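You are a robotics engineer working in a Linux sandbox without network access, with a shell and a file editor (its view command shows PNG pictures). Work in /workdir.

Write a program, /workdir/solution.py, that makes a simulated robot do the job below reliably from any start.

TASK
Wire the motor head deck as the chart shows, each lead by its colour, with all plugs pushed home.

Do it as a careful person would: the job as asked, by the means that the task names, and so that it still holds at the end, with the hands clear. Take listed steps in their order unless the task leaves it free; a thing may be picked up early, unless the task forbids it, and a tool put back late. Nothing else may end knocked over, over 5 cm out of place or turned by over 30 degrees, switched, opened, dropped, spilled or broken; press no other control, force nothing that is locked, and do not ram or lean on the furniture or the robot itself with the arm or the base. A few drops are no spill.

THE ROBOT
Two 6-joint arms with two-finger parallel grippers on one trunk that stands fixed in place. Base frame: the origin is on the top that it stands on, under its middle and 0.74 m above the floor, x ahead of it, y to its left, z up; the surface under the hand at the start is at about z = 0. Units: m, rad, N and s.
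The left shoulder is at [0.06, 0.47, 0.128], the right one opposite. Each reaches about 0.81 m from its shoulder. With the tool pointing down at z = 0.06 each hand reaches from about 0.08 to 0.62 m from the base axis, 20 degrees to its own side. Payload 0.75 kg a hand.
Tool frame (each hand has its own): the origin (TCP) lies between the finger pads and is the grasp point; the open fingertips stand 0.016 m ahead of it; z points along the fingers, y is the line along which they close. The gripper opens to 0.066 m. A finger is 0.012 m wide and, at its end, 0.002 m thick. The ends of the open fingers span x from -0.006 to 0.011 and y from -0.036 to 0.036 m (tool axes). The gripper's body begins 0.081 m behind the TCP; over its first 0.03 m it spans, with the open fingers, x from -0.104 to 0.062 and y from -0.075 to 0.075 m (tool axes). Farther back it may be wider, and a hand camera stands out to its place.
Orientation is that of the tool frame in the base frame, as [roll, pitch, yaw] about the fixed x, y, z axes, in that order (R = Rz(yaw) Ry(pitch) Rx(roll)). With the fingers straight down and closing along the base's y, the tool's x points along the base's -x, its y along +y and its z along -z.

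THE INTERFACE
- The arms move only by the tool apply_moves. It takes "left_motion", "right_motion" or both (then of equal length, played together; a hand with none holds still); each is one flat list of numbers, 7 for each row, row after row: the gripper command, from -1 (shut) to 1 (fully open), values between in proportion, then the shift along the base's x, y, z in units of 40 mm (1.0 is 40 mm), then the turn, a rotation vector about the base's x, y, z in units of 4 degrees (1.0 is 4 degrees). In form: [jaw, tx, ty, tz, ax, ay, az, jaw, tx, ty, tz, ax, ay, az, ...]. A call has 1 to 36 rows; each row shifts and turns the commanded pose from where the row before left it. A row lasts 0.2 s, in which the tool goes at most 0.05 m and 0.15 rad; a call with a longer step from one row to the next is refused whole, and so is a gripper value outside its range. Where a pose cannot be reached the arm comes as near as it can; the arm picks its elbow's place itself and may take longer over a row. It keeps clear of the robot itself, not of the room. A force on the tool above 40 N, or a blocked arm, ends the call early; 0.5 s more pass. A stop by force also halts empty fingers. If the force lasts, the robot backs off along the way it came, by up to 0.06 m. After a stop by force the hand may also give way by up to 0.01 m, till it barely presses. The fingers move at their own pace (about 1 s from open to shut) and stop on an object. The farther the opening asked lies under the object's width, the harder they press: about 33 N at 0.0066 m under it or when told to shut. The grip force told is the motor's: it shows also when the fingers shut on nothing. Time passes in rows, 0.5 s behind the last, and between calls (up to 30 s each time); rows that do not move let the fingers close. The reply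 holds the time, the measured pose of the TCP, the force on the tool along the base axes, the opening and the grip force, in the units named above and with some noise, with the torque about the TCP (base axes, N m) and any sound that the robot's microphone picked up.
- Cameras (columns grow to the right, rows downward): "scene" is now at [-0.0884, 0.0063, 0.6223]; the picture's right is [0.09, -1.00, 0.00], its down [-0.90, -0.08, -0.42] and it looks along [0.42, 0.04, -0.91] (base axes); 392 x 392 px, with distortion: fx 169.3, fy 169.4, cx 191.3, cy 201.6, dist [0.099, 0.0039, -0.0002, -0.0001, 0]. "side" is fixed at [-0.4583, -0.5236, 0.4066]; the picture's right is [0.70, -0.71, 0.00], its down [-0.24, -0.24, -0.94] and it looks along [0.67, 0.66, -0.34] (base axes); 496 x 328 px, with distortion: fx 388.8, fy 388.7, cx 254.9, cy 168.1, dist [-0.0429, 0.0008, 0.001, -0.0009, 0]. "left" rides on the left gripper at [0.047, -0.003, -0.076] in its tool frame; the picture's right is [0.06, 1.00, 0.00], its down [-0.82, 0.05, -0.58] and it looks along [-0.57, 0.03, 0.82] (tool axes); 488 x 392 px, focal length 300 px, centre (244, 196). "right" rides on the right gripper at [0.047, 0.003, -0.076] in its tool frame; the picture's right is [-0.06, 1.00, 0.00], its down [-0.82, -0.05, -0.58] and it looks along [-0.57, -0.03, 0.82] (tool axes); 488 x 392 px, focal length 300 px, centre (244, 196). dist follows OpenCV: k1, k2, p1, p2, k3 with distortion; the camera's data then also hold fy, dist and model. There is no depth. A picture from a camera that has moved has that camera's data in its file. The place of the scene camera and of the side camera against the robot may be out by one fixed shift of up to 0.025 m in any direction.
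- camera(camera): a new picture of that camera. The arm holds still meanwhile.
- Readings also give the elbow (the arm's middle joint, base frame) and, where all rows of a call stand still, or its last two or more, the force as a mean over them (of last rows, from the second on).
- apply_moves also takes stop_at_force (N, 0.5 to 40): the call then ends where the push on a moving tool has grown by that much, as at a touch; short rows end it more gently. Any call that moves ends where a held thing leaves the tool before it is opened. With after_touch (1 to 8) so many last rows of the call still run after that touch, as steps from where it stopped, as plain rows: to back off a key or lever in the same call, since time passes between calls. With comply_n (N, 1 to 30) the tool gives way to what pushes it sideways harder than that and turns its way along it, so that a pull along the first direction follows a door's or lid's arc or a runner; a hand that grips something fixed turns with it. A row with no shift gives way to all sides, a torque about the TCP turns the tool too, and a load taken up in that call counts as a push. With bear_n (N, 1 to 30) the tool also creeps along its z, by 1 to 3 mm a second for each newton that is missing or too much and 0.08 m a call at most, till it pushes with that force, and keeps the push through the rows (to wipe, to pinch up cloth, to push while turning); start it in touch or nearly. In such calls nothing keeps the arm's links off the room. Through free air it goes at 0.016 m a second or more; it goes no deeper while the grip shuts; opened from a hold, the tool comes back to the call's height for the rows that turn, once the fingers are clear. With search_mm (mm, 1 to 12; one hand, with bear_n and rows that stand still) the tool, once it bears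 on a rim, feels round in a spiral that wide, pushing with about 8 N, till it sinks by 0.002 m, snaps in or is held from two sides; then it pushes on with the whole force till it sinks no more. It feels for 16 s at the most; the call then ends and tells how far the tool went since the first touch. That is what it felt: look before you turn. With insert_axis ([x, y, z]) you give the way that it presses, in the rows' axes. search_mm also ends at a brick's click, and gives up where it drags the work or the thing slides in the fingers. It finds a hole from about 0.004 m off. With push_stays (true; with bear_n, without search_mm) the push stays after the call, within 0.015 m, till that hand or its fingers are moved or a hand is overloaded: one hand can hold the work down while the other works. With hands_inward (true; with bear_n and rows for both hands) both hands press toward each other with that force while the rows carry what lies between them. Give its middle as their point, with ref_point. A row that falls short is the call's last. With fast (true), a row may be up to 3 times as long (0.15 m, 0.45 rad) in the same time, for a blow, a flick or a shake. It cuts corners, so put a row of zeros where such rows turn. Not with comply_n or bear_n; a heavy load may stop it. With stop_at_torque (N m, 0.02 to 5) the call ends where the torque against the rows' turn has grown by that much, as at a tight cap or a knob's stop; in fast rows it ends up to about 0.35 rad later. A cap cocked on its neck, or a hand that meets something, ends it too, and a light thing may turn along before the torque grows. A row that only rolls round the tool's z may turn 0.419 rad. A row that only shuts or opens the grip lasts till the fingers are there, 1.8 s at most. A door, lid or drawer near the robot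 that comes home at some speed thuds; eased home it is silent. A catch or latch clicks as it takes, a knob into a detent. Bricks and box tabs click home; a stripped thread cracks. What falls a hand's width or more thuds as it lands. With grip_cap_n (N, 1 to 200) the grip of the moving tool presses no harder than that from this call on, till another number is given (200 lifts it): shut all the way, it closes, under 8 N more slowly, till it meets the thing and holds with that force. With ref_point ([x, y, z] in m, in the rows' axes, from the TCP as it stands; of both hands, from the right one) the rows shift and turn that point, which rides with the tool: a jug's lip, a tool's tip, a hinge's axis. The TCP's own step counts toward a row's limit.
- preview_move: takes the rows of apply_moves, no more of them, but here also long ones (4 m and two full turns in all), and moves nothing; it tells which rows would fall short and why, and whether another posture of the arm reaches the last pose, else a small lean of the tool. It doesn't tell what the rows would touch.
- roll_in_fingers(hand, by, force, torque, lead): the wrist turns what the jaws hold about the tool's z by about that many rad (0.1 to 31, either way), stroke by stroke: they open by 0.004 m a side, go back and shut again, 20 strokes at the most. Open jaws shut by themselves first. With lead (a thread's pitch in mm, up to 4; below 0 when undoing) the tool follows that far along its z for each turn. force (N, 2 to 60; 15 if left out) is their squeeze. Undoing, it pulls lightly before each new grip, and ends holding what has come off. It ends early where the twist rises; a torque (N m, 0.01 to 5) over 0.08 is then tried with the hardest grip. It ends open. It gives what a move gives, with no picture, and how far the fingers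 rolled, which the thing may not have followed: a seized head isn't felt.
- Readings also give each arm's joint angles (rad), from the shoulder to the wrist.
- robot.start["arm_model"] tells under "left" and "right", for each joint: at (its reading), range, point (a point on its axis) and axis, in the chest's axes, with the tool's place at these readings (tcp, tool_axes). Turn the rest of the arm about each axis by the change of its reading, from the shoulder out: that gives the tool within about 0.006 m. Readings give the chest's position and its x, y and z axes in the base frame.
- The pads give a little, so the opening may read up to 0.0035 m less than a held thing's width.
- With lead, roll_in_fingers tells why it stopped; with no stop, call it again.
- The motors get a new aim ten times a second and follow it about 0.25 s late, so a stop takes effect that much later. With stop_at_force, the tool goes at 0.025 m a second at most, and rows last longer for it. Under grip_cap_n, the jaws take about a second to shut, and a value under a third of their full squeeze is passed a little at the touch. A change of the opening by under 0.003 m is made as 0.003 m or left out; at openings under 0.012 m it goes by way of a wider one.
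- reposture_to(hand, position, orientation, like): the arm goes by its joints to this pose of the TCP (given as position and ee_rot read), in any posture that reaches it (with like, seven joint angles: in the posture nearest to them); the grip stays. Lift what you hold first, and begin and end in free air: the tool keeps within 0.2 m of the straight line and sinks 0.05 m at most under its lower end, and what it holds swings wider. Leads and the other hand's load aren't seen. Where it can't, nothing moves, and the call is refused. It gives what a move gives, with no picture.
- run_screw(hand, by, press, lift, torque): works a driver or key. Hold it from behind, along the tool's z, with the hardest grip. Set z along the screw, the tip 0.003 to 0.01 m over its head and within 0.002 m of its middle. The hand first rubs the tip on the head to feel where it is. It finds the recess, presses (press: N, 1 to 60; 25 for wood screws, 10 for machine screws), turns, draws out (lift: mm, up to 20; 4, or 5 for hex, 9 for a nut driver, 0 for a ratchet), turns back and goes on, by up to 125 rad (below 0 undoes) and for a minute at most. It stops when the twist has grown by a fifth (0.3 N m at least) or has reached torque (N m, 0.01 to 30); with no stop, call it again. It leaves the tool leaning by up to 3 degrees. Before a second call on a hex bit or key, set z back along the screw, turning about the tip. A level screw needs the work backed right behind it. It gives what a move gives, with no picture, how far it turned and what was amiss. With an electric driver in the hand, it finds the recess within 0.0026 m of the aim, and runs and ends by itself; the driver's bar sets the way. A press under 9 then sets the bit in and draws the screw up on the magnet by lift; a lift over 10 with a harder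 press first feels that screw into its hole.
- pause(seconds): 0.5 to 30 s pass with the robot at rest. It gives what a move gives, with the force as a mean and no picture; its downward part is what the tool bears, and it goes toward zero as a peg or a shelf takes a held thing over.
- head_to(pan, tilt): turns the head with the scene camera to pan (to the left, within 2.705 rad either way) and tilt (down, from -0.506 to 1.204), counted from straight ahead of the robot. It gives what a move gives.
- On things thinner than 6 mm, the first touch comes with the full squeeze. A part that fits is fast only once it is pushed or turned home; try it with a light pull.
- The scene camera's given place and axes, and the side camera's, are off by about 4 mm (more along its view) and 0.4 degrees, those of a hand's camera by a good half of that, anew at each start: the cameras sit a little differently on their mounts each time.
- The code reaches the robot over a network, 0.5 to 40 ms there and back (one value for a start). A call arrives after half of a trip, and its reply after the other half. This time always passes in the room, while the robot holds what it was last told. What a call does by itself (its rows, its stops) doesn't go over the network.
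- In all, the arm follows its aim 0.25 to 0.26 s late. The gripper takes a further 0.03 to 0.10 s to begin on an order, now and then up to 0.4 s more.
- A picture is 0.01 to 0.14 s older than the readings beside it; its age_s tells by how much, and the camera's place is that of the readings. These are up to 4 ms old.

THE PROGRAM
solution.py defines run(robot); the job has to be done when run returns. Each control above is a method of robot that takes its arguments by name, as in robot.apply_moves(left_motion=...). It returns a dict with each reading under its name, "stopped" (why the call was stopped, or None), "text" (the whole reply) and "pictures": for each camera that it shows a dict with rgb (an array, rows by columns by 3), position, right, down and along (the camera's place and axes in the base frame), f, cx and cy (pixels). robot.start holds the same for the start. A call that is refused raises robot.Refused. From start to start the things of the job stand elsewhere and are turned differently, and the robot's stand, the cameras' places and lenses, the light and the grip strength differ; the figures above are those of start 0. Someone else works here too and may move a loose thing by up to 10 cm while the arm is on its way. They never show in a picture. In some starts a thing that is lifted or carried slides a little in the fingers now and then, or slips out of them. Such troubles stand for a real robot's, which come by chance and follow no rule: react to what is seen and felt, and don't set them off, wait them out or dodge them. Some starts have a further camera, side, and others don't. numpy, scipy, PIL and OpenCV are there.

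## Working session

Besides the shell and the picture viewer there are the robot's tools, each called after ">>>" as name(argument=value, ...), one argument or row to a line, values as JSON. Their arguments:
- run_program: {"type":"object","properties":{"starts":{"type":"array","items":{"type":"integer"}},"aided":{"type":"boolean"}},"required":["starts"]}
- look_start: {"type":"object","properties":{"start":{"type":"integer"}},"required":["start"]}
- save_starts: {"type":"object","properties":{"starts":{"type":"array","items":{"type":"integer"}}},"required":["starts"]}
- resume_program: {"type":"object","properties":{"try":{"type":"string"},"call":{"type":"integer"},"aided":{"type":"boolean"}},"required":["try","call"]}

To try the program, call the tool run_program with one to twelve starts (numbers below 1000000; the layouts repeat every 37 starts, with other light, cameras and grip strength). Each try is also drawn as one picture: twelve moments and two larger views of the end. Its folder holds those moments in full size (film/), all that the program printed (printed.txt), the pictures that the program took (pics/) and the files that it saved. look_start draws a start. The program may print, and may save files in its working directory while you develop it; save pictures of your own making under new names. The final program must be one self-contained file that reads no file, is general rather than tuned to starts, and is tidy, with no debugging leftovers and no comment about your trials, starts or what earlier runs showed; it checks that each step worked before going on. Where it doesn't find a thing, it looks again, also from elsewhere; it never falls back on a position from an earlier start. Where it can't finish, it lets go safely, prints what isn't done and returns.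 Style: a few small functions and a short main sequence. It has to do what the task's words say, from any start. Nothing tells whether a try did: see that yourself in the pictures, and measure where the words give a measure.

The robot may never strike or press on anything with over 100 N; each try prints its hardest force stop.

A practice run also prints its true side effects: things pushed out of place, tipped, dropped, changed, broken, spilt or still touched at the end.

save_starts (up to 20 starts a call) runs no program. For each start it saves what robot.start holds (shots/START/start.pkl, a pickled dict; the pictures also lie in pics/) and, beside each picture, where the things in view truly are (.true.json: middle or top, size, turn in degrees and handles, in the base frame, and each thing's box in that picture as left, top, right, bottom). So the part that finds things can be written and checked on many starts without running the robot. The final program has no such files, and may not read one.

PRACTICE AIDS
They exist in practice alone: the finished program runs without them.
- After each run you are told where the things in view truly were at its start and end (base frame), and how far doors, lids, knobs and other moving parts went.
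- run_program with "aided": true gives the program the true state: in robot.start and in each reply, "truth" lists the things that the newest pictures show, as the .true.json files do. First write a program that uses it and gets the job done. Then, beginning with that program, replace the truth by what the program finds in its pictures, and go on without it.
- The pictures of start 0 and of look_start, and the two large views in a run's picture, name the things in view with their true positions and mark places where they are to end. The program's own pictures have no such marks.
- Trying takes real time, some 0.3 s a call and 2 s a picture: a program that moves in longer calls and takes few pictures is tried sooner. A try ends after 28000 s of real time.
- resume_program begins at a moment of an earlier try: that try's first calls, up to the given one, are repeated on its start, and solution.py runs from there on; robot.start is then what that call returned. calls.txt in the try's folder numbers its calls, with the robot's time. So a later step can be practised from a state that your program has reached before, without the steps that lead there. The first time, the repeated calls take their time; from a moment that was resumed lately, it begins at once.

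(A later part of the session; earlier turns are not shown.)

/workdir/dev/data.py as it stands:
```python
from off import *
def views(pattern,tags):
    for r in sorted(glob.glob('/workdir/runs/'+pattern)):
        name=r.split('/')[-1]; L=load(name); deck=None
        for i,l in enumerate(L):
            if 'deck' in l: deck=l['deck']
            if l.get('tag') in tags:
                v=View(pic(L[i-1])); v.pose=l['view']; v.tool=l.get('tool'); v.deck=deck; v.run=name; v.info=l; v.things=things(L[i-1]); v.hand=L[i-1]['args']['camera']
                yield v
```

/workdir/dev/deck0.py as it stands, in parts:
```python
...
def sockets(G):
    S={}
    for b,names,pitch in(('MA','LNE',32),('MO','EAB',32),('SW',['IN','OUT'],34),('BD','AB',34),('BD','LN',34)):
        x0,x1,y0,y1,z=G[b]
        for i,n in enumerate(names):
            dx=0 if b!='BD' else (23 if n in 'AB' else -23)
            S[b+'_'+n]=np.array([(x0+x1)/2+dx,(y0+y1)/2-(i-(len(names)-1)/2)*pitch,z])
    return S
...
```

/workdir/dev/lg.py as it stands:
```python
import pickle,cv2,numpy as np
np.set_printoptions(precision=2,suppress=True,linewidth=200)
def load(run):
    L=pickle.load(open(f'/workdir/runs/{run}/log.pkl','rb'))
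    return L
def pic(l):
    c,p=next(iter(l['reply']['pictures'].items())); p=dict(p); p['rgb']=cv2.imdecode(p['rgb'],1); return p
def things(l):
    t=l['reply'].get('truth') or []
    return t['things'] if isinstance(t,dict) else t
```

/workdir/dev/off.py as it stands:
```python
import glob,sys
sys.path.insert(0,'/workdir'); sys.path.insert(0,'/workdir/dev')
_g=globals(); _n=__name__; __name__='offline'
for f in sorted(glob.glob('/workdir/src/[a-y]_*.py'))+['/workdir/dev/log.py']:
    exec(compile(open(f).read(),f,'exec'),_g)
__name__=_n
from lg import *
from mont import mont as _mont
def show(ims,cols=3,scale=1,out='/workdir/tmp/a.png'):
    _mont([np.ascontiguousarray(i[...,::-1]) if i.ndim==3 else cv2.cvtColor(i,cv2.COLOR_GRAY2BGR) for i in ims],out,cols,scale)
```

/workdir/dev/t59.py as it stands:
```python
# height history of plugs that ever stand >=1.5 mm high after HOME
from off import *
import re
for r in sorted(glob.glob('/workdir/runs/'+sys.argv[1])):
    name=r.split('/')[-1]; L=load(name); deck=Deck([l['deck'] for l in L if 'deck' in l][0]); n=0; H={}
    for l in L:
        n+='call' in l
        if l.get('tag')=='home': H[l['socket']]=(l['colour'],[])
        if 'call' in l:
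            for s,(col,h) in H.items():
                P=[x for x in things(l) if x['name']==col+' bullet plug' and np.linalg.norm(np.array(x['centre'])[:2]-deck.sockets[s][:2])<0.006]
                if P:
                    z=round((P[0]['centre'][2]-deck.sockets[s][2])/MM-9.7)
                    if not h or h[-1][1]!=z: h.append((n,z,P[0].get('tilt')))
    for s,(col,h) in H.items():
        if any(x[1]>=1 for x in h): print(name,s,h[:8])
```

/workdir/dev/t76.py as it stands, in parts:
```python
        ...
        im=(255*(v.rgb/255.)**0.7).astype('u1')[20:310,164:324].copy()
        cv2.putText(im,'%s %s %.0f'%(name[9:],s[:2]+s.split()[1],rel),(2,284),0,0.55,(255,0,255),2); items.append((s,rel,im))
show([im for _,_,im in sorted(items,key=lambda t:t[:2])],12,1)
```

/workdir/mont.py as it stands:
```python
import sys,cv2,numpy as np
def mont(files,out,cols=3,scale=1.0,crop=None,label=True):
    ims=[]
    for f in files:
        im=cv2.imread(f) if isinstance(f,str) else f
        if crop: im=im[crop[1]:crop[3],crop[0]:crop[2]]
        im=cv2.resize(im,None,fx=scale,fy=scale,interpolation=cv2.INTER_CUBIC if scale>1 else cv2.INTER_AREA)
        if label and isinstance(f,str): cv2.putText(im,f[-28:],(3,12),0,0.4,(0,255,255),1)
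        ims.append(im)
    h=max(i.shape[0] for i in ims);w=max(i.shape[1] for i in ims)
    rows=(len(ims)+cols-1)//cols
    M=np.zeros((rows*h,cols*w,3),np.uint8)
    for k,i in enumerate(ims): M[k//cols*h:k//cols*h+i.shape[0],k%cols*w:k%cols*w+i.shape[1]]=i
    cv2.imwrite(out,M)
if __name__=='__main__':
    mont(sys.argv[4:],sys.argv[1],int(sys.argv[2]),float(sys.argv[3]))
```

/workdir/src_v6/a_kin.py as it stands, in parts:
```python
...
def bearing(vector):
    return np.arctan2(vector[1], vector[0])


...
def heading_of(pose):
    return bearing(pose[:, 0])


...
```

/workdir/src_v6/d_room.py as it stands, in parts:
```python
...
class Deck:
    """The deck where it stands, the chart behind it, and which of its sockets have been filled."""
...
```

```bash
cd /workdir/dev; python3 t59.py '038_*'; cd ..; for r in runs/038_*; do echo "-- $r"; grep -e TROUBLE -e FAILED -e '!' -e unplug -e detour $r/notes.txt | grep -v "\[('heard', 'snap')\]$" | cut -c1-170; done; cat dev/t66.py
```

```text
038_start1 SWITCH IN [(149, 1, 2)]
038_start23 BOARD A [(462, 1, 1)]
038_start50 BOARD L [(280, 3, 2)]
038_start6 SWITCH IN [(478, 2, 1)]
-- runs/038_start1
 315.0 #218 TROUBLE the fingers may have caught a cord with the plug
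 560.9 #422 FAILED (array([371., 155.,  76.]), -127.0, 25)
 590.7 #444 TROUBLE the plug does not sit in the fingers as needed
 681.8 #528 FAILED (array([371., 157.,  71.]), -56.0, 5)
 927.9 #700 FAILED (array([371., 187.,  69.]), -102.0, 4)
-- runs/038_start23
-- runs/038_start42
 457.6 #326 TROUBLE the fingers may have caught a cord with the plug
-- runs/038_start45
 345.0 #241 FAILED (array([237., -18.,  60.]), -66.0, 3)
 391.7 #271 FAILED (array([238., -17.,  59.]), -106.0, 1)
 437.0 #298 FAILED (array([237., -17.,  59.]), -145.0, 2)
 484.6 #326    ! stopped in row 1 (right hand): the force on the tool passed its limit at 41 N (the readings are from after the []
 485.3 #328 FAILED (array([238., -17.,  59.]), -27.0, 1)
 493.0 #334 TROUBLE the plug did not go into SWITCH OUT
 509.0 #349 TROUBLE the fingers may have caught a cord with the plug
 568.6 #394 FAILED (array([235., -20.,  68.]), 67.0, 11)
 589.5 #409 TROUBLE the plug was not made out in the fingers
 602.6 #418 unplug [-1.55  0.82  2.19] 10.200000000000001
 607.3 #424    !  [('heard', 'pop')]
 938.6 #657 TROUBLE the fingers may have caught a cord with the plug
-- runs/038_start47
-- runs/038_start48
 124.3 #81 TROUBLE the fingers may have caught a cord with the plug
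 145.7 #96 TROUBLE the fingers may have caught a cord with the plug
 669.8 #474 TROUBLE the plug does not sit in the fingers as needed
 737.9 #528    ! stopped in row 1 (right hand): the force on the tool passed its limit at 40 N (the readings are from after the []
 738.7 #530 FAILED (array([370., 156.,  66.]), -2.0, 1)
 743.0 #535    ! stopped in row 1 (right hand): the arm was blocked; the commanded pose is now the measured one []
-- runs/038_start50
 475.2 #329 FAILED (array([184., -74.,  63.]), 52.0, 22)
 501.1 #346 TROUBLE the plug was not made out in the fingers
-- runs/038_start51
 247.6 #172 TROUBLE the fingers may have caught a cord with the plug
-- runs/038_start55
 534.2 #400 FAILED (array([316.,   6.,  78.]), -86.0, 1)
 686.1 #497 TROUBLE the plug does not sit in the fingers as needed
 721.9 #522 TROUBLE the plug does not sit in the fingers as needed
 747.0 #540    ! stopped in row 8 (left hand): the held thing left the tool; the commanded pose is now the measured one []
 751.1 #544 TROUBLE the plug slipped out of the fingers
 767.6 #553 unplug [0.99 0.72 1.81] 9.9
 772.4 #559    !  [('heard', 'pop')]
 860.6 #612 TROUBLE the plug does not sit in the fingers as needed
-- runs/038_start6
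 585.1 #437 TROUBLE the fingers may have caught a cord with the plug
# 'over' and 'home' pictures for given run:socket pairs
from data import *
ims=[]
for a in sys.argv[1:]:
    r,s=a.split(':'); s=s.replace('_',' ')
    V=[v for v in views(r,['over','home','failed']) if v.info['socket']==s]
    for v in V[-2:]:
        im=cv2.resize(v.rgb[0:200,144:344],None,fx=1.6,fy=1.6,interpolation=cv2.INTER_CUBIC)
        cv2.putText(im,'%s %s %s'%(r[9:],s,v.info['tag']),(2,im.shape[0]-6),0,0.6,(255,0,255),2); ims.append(im)
show(ims,6,1)
```

```bash
cd /workdir/dev; ls -la ../runs/038_start55 | head -12; cat > t91.py <<'E'
# history of a socket's plug: RUN SOCKET colour
from off import *
L=load(sys.argv[1]); deck=Deck([l['deck'] for l in L if 'deck' in l][0]); s=sys.argv[2]; n=0; h=[]
for l in L:
    n+='call' in l
    if 'call' in l:
        P=[x for x in things(l) if x['name']==sys.argv[3]+' bullet plug' and np.linalg.norm(np.array(x['centre'])[:2]-deck.sockets[s][:2])<0.01]
        if P:
            z=tuple((np.array(P[0]['centre'])*1000).round().astype(int).tolist())
            if not h or h[-1][1]!=z: h.append((n,z,P[0].get('tilt')))
print(deck.sockets[s]*1000,h[-10:])
E
python3 t91.py 038_start55 "SWITCH IN" brown; python3 t91.py 038_start55 "BOARD N" blue; grep -e HOME -e ===== ../runs/038_start55/notes.txt; python3 t66.py 038_start1:SWITCH_IN 038_start23:BOARD_A 038_start50:BOARD_L 038_start6:SWITCH_IN 038_start55:SWITCH_IN 038_start55:BOARD_N
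```

```text
total 40120
drwxr-xr-x   4 agent agent     4096 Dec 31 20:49 .
drwxr-xr-x 127 agent agent     4096 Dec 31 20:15 ..
-rw-r--r--   1 agent agent    19621 Jan  1  1970 calls.txt
drwxr-xr-x   2 agent agent     4096 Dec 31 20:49 film
-rw-r--r--   1 agent agent  1132937 Jan  1  1970 film.png
-rw-r--r--   1 agent agent 39799723 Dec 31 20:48 log.pkl
-rw-r--r--   1 agent agent    19083 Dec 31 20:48 notes.txt
drwxr-xr-x   2 agent agent    12288 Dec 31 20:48 pics
-rw-r--r--   1 agent agent      407 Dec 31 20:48 printed.txt
-rw-r--r--   1 agent agent    70008 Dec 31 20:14 solution.py
[181.97 -34.6   44.4 ] [(250, (189, -32, 68), 1), (251, (188, -32, 75), 1), (252, (190, -34, 76), 1), (253, (187, -35, 74), 1), (254, (188, -34, 67), 1), (255, (188, -34, 61), 2), (256, (188, -34, 58), 2), (257, (188, -34, 56), 1), (258, (188, -33, 55), 2), (261, (188, -33, 56), 1)]
[ 250.78 -141.54   40.4 ] [(642, (257, -139, 72), 3), (643, (257, -138, 73), 3), (644, (257, -141, 72), 3), (645, (257, -139, 64), 3), (646, (257, -139, 63), 3), (647, (257, -139, 57), 3), (648, (257, -139, 54), 2), (649, (257, -139, 50), 2), (653, (257, -139, 52), 2), (728, (258, -139, 52), 1)]
 106.6 #67 ===== black BOARD L misses 0
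 161.8 #107 HOME (array([ 258., -105.,   50.]), 44.0, 1)
 169.1 #112 ===== black SWITCH OUT misses 0
 243.9 #175 HOME (array([188., -67.,  54.]), -25.0, 0)
 252.4 #182 ===== brown MAINS L misses 0
 308.3 #219 HOME (array([248.,  54.,  50.]), 146.0, 1)
 315.8 #224 ===== brown SWITCH IN misses 0
 370.7 #260 HOME (array([188., -33.,  55.]), -91.0, 2)
 379.7 #267 ===== red BOARD A misses 0
 445.9 #319 HOME (array([ 304., -105.,   50.]), -73.0, 0)
 452.0 #324 ===== red MOTOR A misses 0
 576.0 #423 HOME (array([320.,   6.,  64.]), 64.0, 1)
 587.7 #430 ===== blue MAINS N misses 0
 648.5 #468 HOME (array([248.,  22.,  50.]), -87.0, 0)
 654.1 #473 ===== blue BOARD N misses 0
 689.4 #499 ===== blue BOARD N misses 1
 725.2 #524 ===== blue BOARD N misses 2
 758.1 #546 ===== blue BOARD N misses 3
 821.1 #583 HOME (array([248.,  22.,  50.]), -87.0, 1)
 827.7 #588 ===== blue BOARD N misses 0
 863.9 #614 ===== blue BOARD N misses 1
 923.4 #652 HOME (array([ 257., -139.,   50.]), 139.0, 2)
 929.2 #657 ===== green MOTOR E misses 0
 984.5 #699 HOME (array([320.,  38.,  64.]), -98.0, 1)
 990.0 #704 ===== green MAINS E misses 0
1043.5 #740 HOME (array([248., -10.,  50.]), 27.0, 1)
1052.1 #747 ===== white BOARD B misses 0
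1109.0 #789 HOME None
1115.3 #794 ===== white MOTOR B misses 0
1167.9 #829 HOME None
```

View /workdir/tmp/a.png

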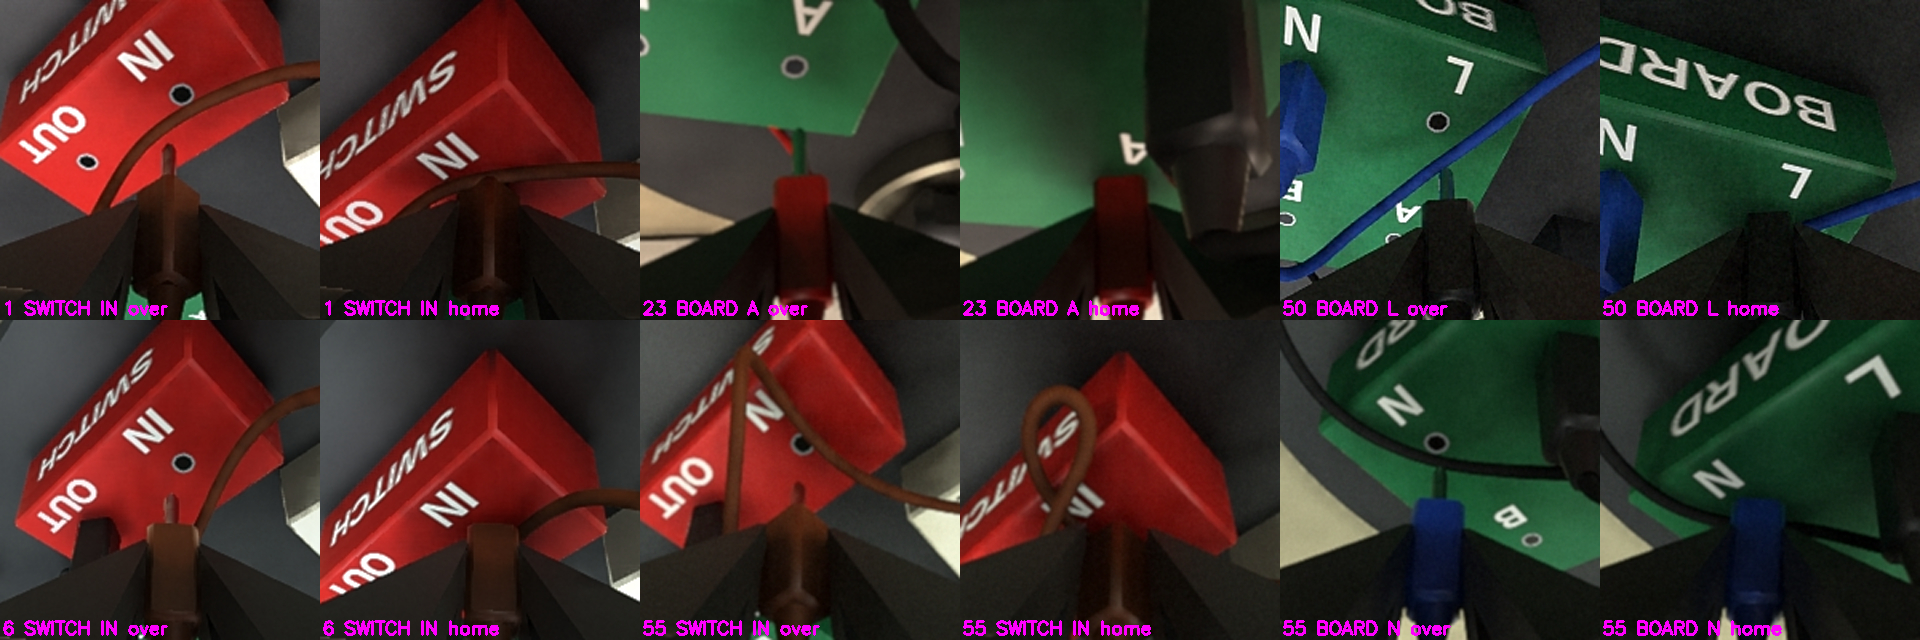

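```bash
cd /workdir/dev; cat > t92.py <<'E'
# 'over' crops for chosen sockets, sorted by the anchor's angle; args: pattern(s) comma, sockets...
from data import *
items=[]
for r in sorted(sum((glob.glob('/workdir/runs/'+p) for p in sys.argv[1].split(',')),[])):
    name=r.split('/')[-1]; filled={}
    for v in views(name,['over','home']):
        s,col=v.info['socket'],v.info['colour']; deck=Deck(v.deck); place=deck.sockets[s]
        if v.info['tag']=='home': filled[s]=col; continue
        other=[k for k,c in filled.items() if c==col and k!=s]
        if s.replace(' ','_') not in sys.argv[2:] or not other: continue
        rel=np.degrees(bearing(deck.sockets[other[0]]-place)-heading_of(v.tool)+np.pi)%360-180
        im=(255*(v.rgb/255.)**0.7).astype('u1')[0:330,148:340].copy()
        cv2.putText(im,'%s %s %.0f'%(name[1:].replace('start',''),s.split()[1],rel),(2,324),0,0.6,(255,0,255),2); items.append((s,rel,im))
show([im for _,_,im in sorted(items,key=lambda t:t[:2])][:50],10,1)
E
python3 t92.py '037_*,038_*' SWITCH_IN SWITCH_OUT
```

```text
(no output)
```

View /workdir/tmp/a.png

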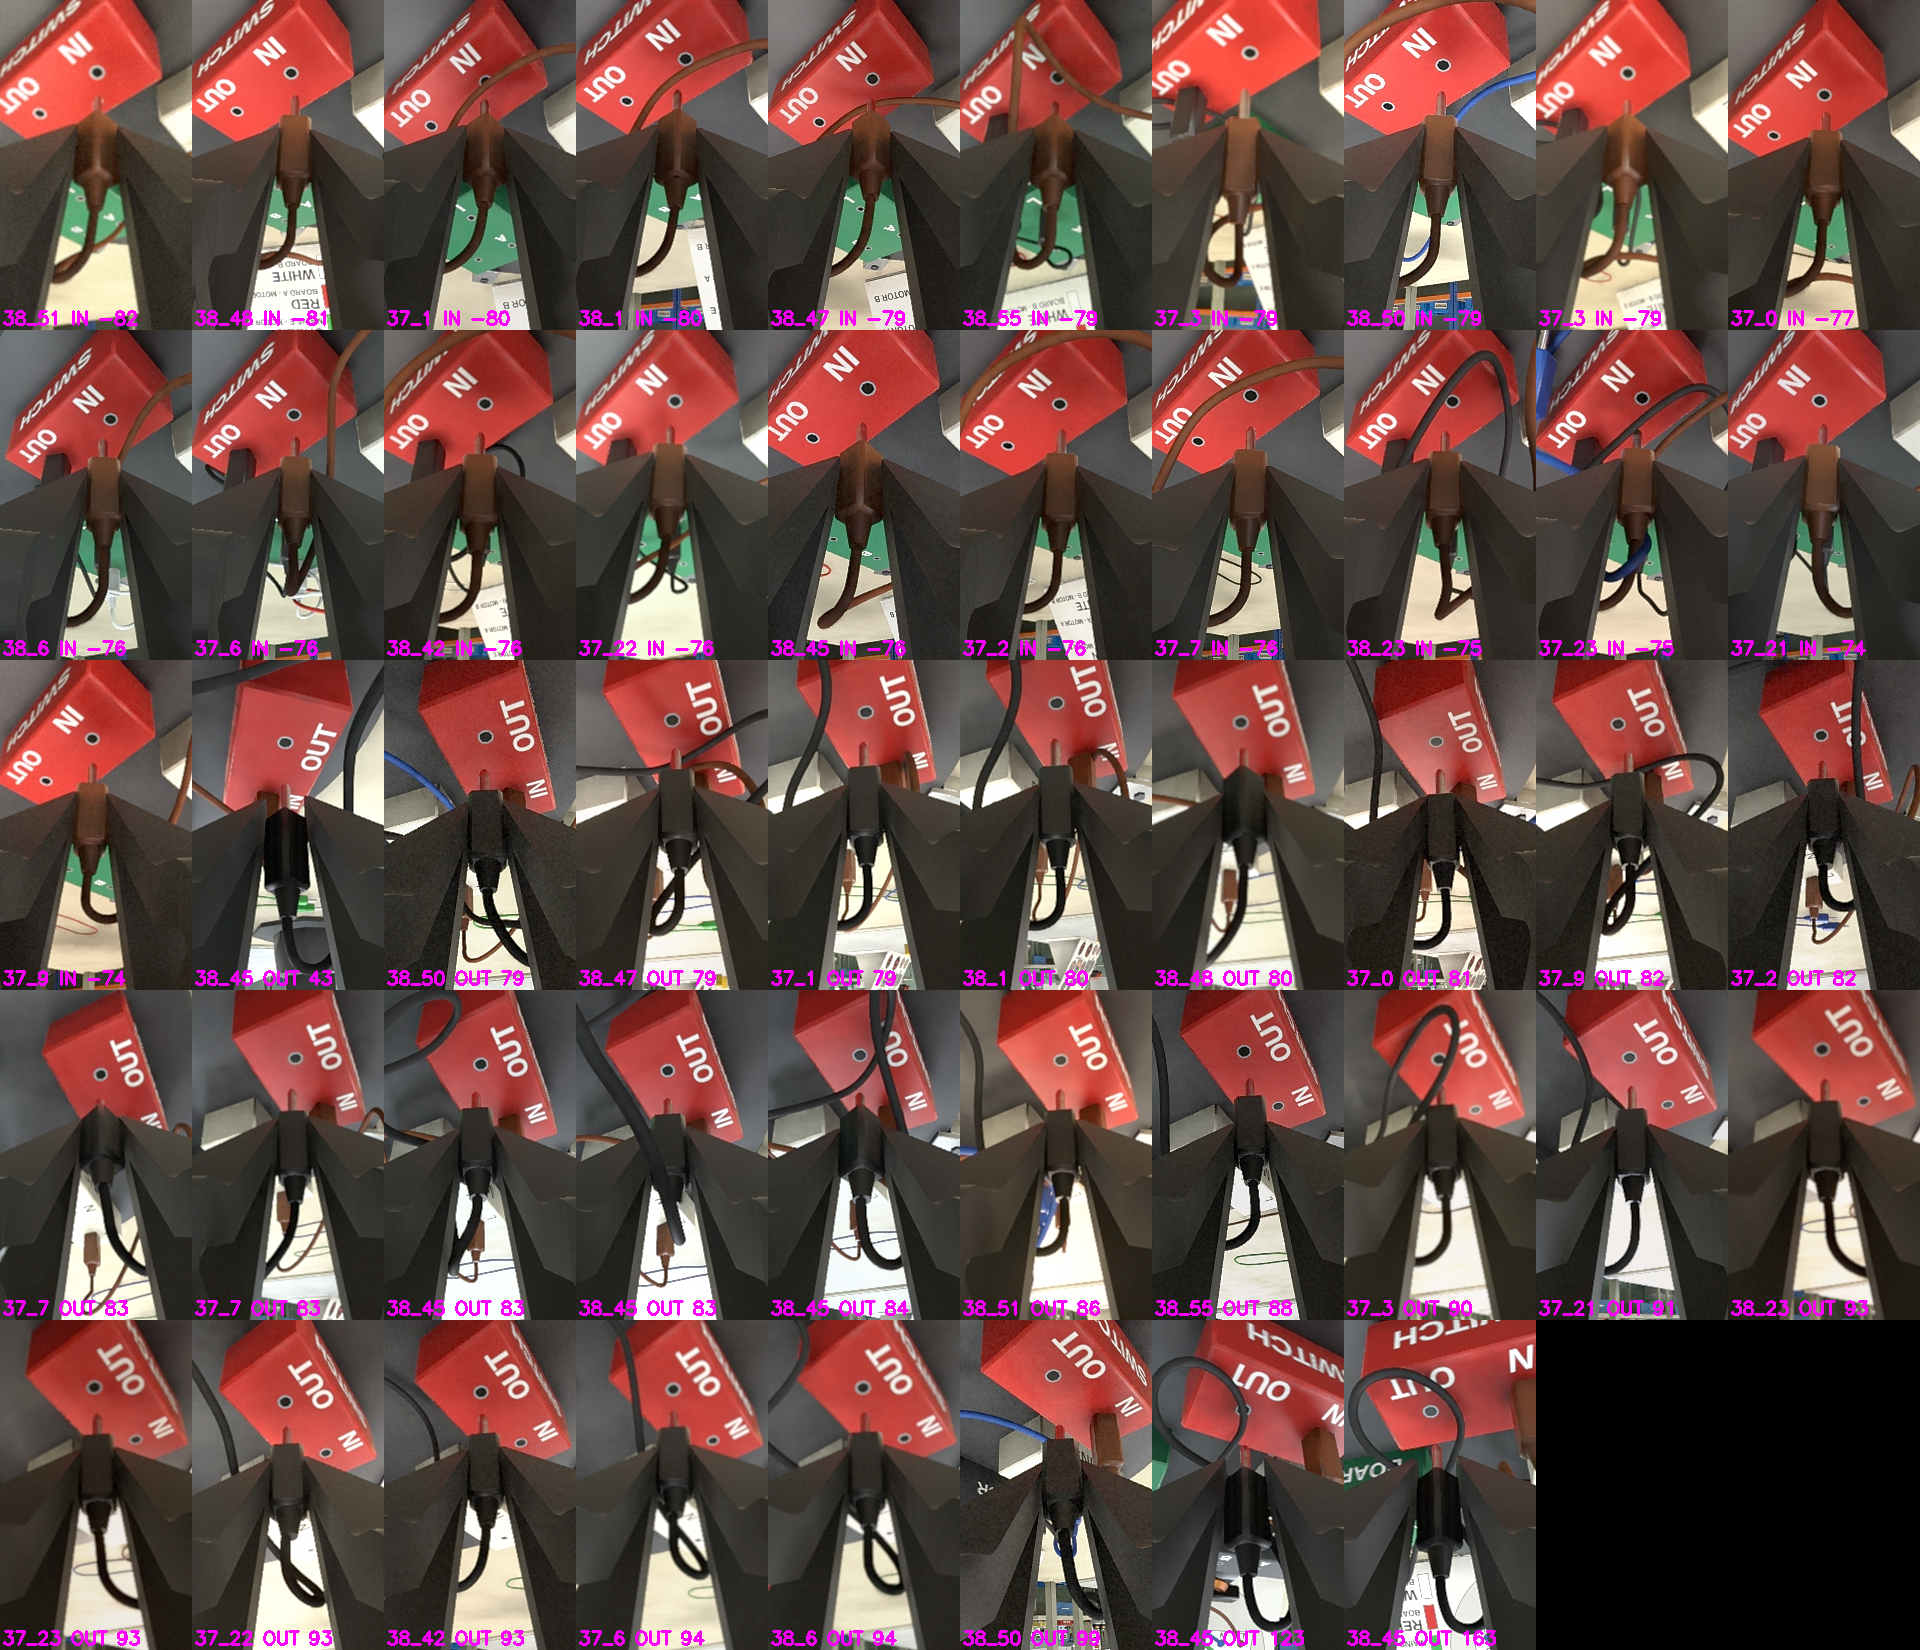

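```bash
cd /workdir && ls && cp -r src src_v7 2>/dev/null; wc -l src/*.py && ls runs | tail -15
```

```text
__pycache__
build.sh
dev
mont.py
pics
runs
shots
solution.py
src
src_v1
src_v2
src_v3
src_v4
src_v5
src_v6
start0
tmp
   93 src/a_kin.py
  155 src/b_arm.py
  159 src/c_deck.py
   69 src/d_cal.py
   86 src/d_room.py
  159 src/e_see.py
   51 src/e_t_chart.py
  207 src/f_pick.py
  205 src/g_plug.py
   95 src/h_job.py
 1279 total
037_start23
037_start3
037_start6
037_start7
037_start9
038_start1
038_start23
038_start42
038_start45
038_start47
038_start48
038_start50
038_start51
038_start55
038_start6
```

```bash
cd /workdir && cat src/a_kin.py src/b_arm.py
```

```text
"""Wires the motor head deck as its chart shows."""
import contextlib
import itertools

import cv2
import numpy as np
from scipy.optimize import least_squares
from scipy.spatial.transform import Rotation

X, Y, Z = np.eye(3)
MM = 0.001
DEG = np.pi / 180


# ---------------------------------------------------------------- frames and kinematics

def turn(vector):
    return cv2.Rodrigues(np.array(vector, float))[0]


def turn_of(matrix):
    return Rotation.from_matrix(matrix).as_rotvec()


def frame(axes=np.eye(3), origin=(0, 0, 0)):
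    pose = np.eye(4)
    pose[:3, :3], pose[:3, 3] = axes, origin
    return pose


def carry(pose, points):
    return np.asarray(points) @ pose[:3, :3].T + pose[:3, 3]


def shifted(pose, by):
    return frame(pose[:3, :3], pose[:3, 3] + by)


def step_between(start, end):
    return np.r_[end[:3, 3] - start[:3, 3], turn_of(end[:3, :3] @ start[:3, :3].T)]


def unit(vector):
    return np.asarray(vector, float) / np.linalg.norm(vector)


def bearing(vector):
    return np.arctan2(vector[1], vector[0])


def level(angle):
    return np.array([np.cos(angle), np.sin(angle), 0])


def heading_of(pose):
    return bearing(pose[:, 0])


def hand_pose(heading, lean, place, point=(0, 0, 0)):
    """Fingers down and tipped by lean toward the camera's side, which faces heading; the tool's point is at place."""
    axes = turn(heading * Z) @ np.diag([1, -1, -1]) @ turn(lean * Y)
    return frame(axes, place - axes @ point)


SHOULDER = np.array([0.06, 0.47, 0.128])
LINKS = np.array([[0, 0, 0], [0.05955, 0, 0.3], [0.2, 0, 0], [0.1, 0, 0], [0.1047, 0, 0], [0.095, 0, 0]])
FLANGE = turn(np.pi / 2 * Y)
LOWEST = np.array([-3.0, -1.78, 0.6, -1.5, 0.35, -3.05])
HIGHEST = np.array([3.0, 1.2, 3.0, 1.5, 2.17, 3.05])


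def chain(q, side):
    """The tool's pose and its Jacobian at the joint angles q."""
    axes, place, screws = np.eye(3), SHOULDER * [1, side, 1], []
    for axis, angle, link in zip((-side * Z, Y, Y, -side * X, Y, -side * X), q - [0, 0, np.pi / 2, 0, 0, 0], LINKS):
        screws.append((axes @ axis, place))
        axes = axes @ turn(axis * angle)
        place = place + axes @ link
    spin, pivot = np.transpose(screws, (1, 0, 2))
    return frame(axes @ FLANGE, place), np.c_[np.cross(spin, place - pivot), spin].T


def joints_for(pose, side):
    """Joint angles for a pose of the tool, with the forearm the right way up."""
    wrist = carry(pose, -LINKS[4:, 0].sum() * Z) - SHOULDER * [1, side, 1]
    upper, fore, span = np.linalg.norm(LINKS[1]), LINKS[2:4, 0].sum(), np.linalg.norm(wrist)
    swing, rise = np.arctan2(wrist[1], wrist[0]), np.arcsin(wrist[2] / span)
    shoulder = np.arctan2(LINKS[1, 2], LINKS[1, 0]) - rise - np.arccos(min(1, (upper**2 + span**2 - fore**2) / (2 * upper * span)))
    pitch = np.arccos(min(1, (fore**2 + span**2 - upper**2) / (2 * fore * span))) - rise
    m = (turn(swing * Z) @ turn(pitch * Y)).T @ pose[:3, :3] @ FLANGE.T
    s = 1 if m[2, 0] < 0 else -1
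    return np.array([-side * swing, shoulder, pitch - shoulder + np.pi / 2, -side * np.arctan2(s * m[1, 0], -s * m[2, 0]),
                     s * np.arccos(np.clip(m[0, 0], -1, 1)), -side * np.arctan2(s * m[0, 1], s * m[0, 2])])


# ---------------------------------------------------------------- cameras and arms

OPEN, ROW = 0.066, np.repeat([0.04, 4 * DEG], 3)


class Trouble(Exception):
    """A step did not do what it should."""


class View:
    """A picture with the pose and the lens of its camera."""

    def __init__(self, picture, before=np.eye(4), after=np.eye(4)):
        self.rgb = np.asarray(picture["rgb"])
        u, _, v = np.linalg.svd(np.c_[picture["right"], picture["down"], picture["along"]])
        self.given = frame(u @ v, picture["position"])
        self.pose = before @ self.given @ after
        self.focal, self.centre = picture["f"], np.array([picture["cx"], picture["cy"]]) - 0.5
        self.lens = np.array(picture.get("dist", np.zeros(5)), float)

    def project(self, points, pose=None):
        pose = self.pose if pose is None else pose
        seen = (points - pose[:3, 3]) @ pose[:3, :3]
        return seen[..., :2] / np.maximum(seen[..., 2:], MM) * self.focal + self.centre

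    def on_level(self, pixels, height):
        flat = (np.array(pixels, float) - self.centre) / self.focal
        rays = cv2.undistortPoints(flat.reshape(-1, 1, 2), np.eye(3), self.lens)[:, 0]
        rays = np.c_[rays, np.ones(len(rays))] @ self.pose[:3, :3].T
        return self.pose[:3, 3] + rays * (height - self.pose[2, 3]) / np.minimum(rays[:, 2:], -1e-3)


class Arm:
    """One arm, driven in true poses: its readings are corrected by the calibration in self.errors."""
    STIFFNESS = np.array([150, 200, 210, 60, 100, 10])
    STICTION = np.array([5, 9, 8, 3.5, 3, 5]) * 1e-3
    SLACK = np.array([1.2, 1.5, 1.5, 2.5, 2.5, 10]) * 1e-3
    WEIGHT, WEIGHT_AT = 7.5 * Z, -0.144 * Z

    def __init__(self, robot, name, side):
        self.robot, self.name, self.side = robot, name, side
        self.shoulder = SHOULDER * [1, side, 1]
        self.errors, self.drag, self.heard = np.zeros(12), np.zeros(6), ""
        self.read(robot.start)
        self.command, self.opening = self.reading, self.width
        self.nominal_mount = np.linalg.inv(self.reading) @ View(robot.start["pictures"][name]).pose
        self.retrim()

    def read(self, reply):
        self.reading = frame(Rotation.from_euler("xyz", reply[self.name + "_ee_rot"]).as_matrix(), reply[self.name + "_position"])
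        self.width, self.force = reply[self.name + "_gripper_width"], np.array(reply[self.name + "_ft_force"])
        self.heard += reply.get("heard", "")
        rounded = np.delete(reply[self.name + "_joint angles"], 2)
        pose, jacobian = chain(rounded, self.side)
        self.q = rounded + np.clip(np.linalg.lstsq(jacobian, step_between(pose, self.reading))[0], -0.001, 0.001)

    def tool(self, q=None, errors=None):
        return chain((self.q if q is None else q) + (self.errors if errors is None else errors)[:6], self.side)[0]

    def mount(self):
        return self.nominal_mount @ frame(turn(self.errors[6:9]), self.errors[9:])

    def joints(self, pose):
        return joints_for(pose, self.side) - self.errors[:6]

    def reaches(self, pose):
        q = self.joints(pose)
        return np.all((q > LOWEST) & (q < HIGHEST))

    def clears_itself(self, *poses):
        commands = [self.command, *(self.lead(self.joints(shifted(pose, 0.004 * unit(self.shoulder - pose[:3, 3])))) for pose in poses)]
        rows = [np.r_[-0.3, step_between(*pair) / ROW] for pair in zip(commands, commands[1:])]
        return "body" not in self.robot.preview_move(**{self.name + "_motion": np.ravel(rows).tolist()})["text"]

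    def look(self):
        reply = self.robot.camera(camera=self.name)
        view = View(reply["pictures"][self.name], self.tool() @ np.linalg.inv(chain(self.q, self.side)[0]), np.linalg.inv(self.nominal_mount) @ self.mount())
        view.q = self.q
        view.tool, view.mount = self.tool(), self.mount()  # dev
        return view

    def play(self, commands=(), rest=0, **options):
        """Commands these poses one after the other, then rests; tells whether nothing stopped it."""
        jaw, rows = np.clip(self.opening / 0.033 - 1, -1, 1), []
        for command in commands:
            step = step_between(self.command, command)
            count = int(max(np.linalg.norm(step[:3]) / 0.049, np.linalg.norm(step[3:]) / 0.148)) + 1
            rows += [np.r_[jaw, step / count / ROW]] * count
            self.command = command
        rows += [np.r_[jaw, np.zeros(6)]] * rest
        for first in range(0, len(rows), 36):
            reply = self.robot.apply_moves(**{self.name + "_motion": np.ravel(rows[first:first + 36]).tolist()}, **options)
            self.read(reply)
            if reply["stopped"] or "out of reach" in reply["text"] or "bear_n" in options:
                self.command, self.drag = self.reading, np.zeros(6)
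                self.retrim()
                return False
        return True

    def lead(self, q, push=np.zeros(3), point=np.zeros(3)):
        """The pose at which the soft joints must aim to stand at q against weight, friction and a push at the tool's point."""
        pose, jacobian = chain(q + self.errors[:6], self.side)
        load = sum(np.r_[force, np.cross(pose[:3, :3] @ at, force)] for force, at in ((self.WEIGHT, self.WEIGHT_AT), (push, point)))
        return chain(q + jacobian.T @ load / self.STIFFNESS + self.drag * self.STICTION, self.side)[0]

    def retrim(self):
        """Takes note of how far the command lies from what the arm, in free air, should need."""
        pose = self.lead(self.q)
        self.trim = pose[:3, :3].T @ self.command[:3, :3], self.command[:3, 3] - pose[:3, 3]

    def way(self, poses, step):
        """Joint angles along straight ways of the tool through these poses."""
        way = [self.q]
        for pose in poses:
            q, goal = way[-1], self.joints(pose)
            start, end = (chain(angles, self.side)[0][:3, 3] for angles in (q, goal))
            count = int(max(np.linalg.norm(end - start) / step, np.abs(goal - q).max() / 0.13)) + 1
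            for part in np.arange(1, count + 1) / count:
                between = frame(chain(q + (goal - q) * part, self.side)[0][:3, :3], start + (end - start) * part)
                way.append(np.minimum(joints_for(between, self.side), HIGHEST))
        return way

    def follow(self, way, *push, **options):
        commands = []
        for before, q in zip(way, way[1:]):
            self.drag = np.clip(self.drag + (q - before) / 0.001, -1, 1)
            commands.append(shifted(self.lead(q, *push) @ frame(self.trim[0]), self.trim[1]))
        return self.play(commands, **options)

    def press(self, poses, force, point, step=0.03, **options):
        """Goes through the poses in touch with something, pushing with that force at the tool's point."""
        return self.follow(self.way(poses, step), force, point, **options)

    def move(self, *poses, step=0.035, way=None):
        """Goes through free air; if something stops the arm, it backs off along its way."""
        way = way or self.way(poses, step)
        if not self.follow(way):
            passed = way[:np.linalg.norm(way - self.q, axis=1).argmin() + 1]
            self.follow([self.q, *passed[::-1][:3]])
            raise Trouble(f"the {self.name} arm was stopped on its way")
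        self.retrim()

    def settle(self, pose, point, within=MM, tries=3):
        """Moves in free air till the tool's point is that near its place."""
        self.move(pose, step=0.02)
        goal = self.joints(pose)
        for _ in range(tries):
            if np.linalg.norm(carry(self.tool(), point) - carry(pose, point)) > within:
                self.move(way=[self.q, np.where(abs(goal - self.q) > self.SLACK, goal, self.q)])

    def grip(self, opening, rest=1):
        self.opening = opening
        self.play(rest=rest)
```

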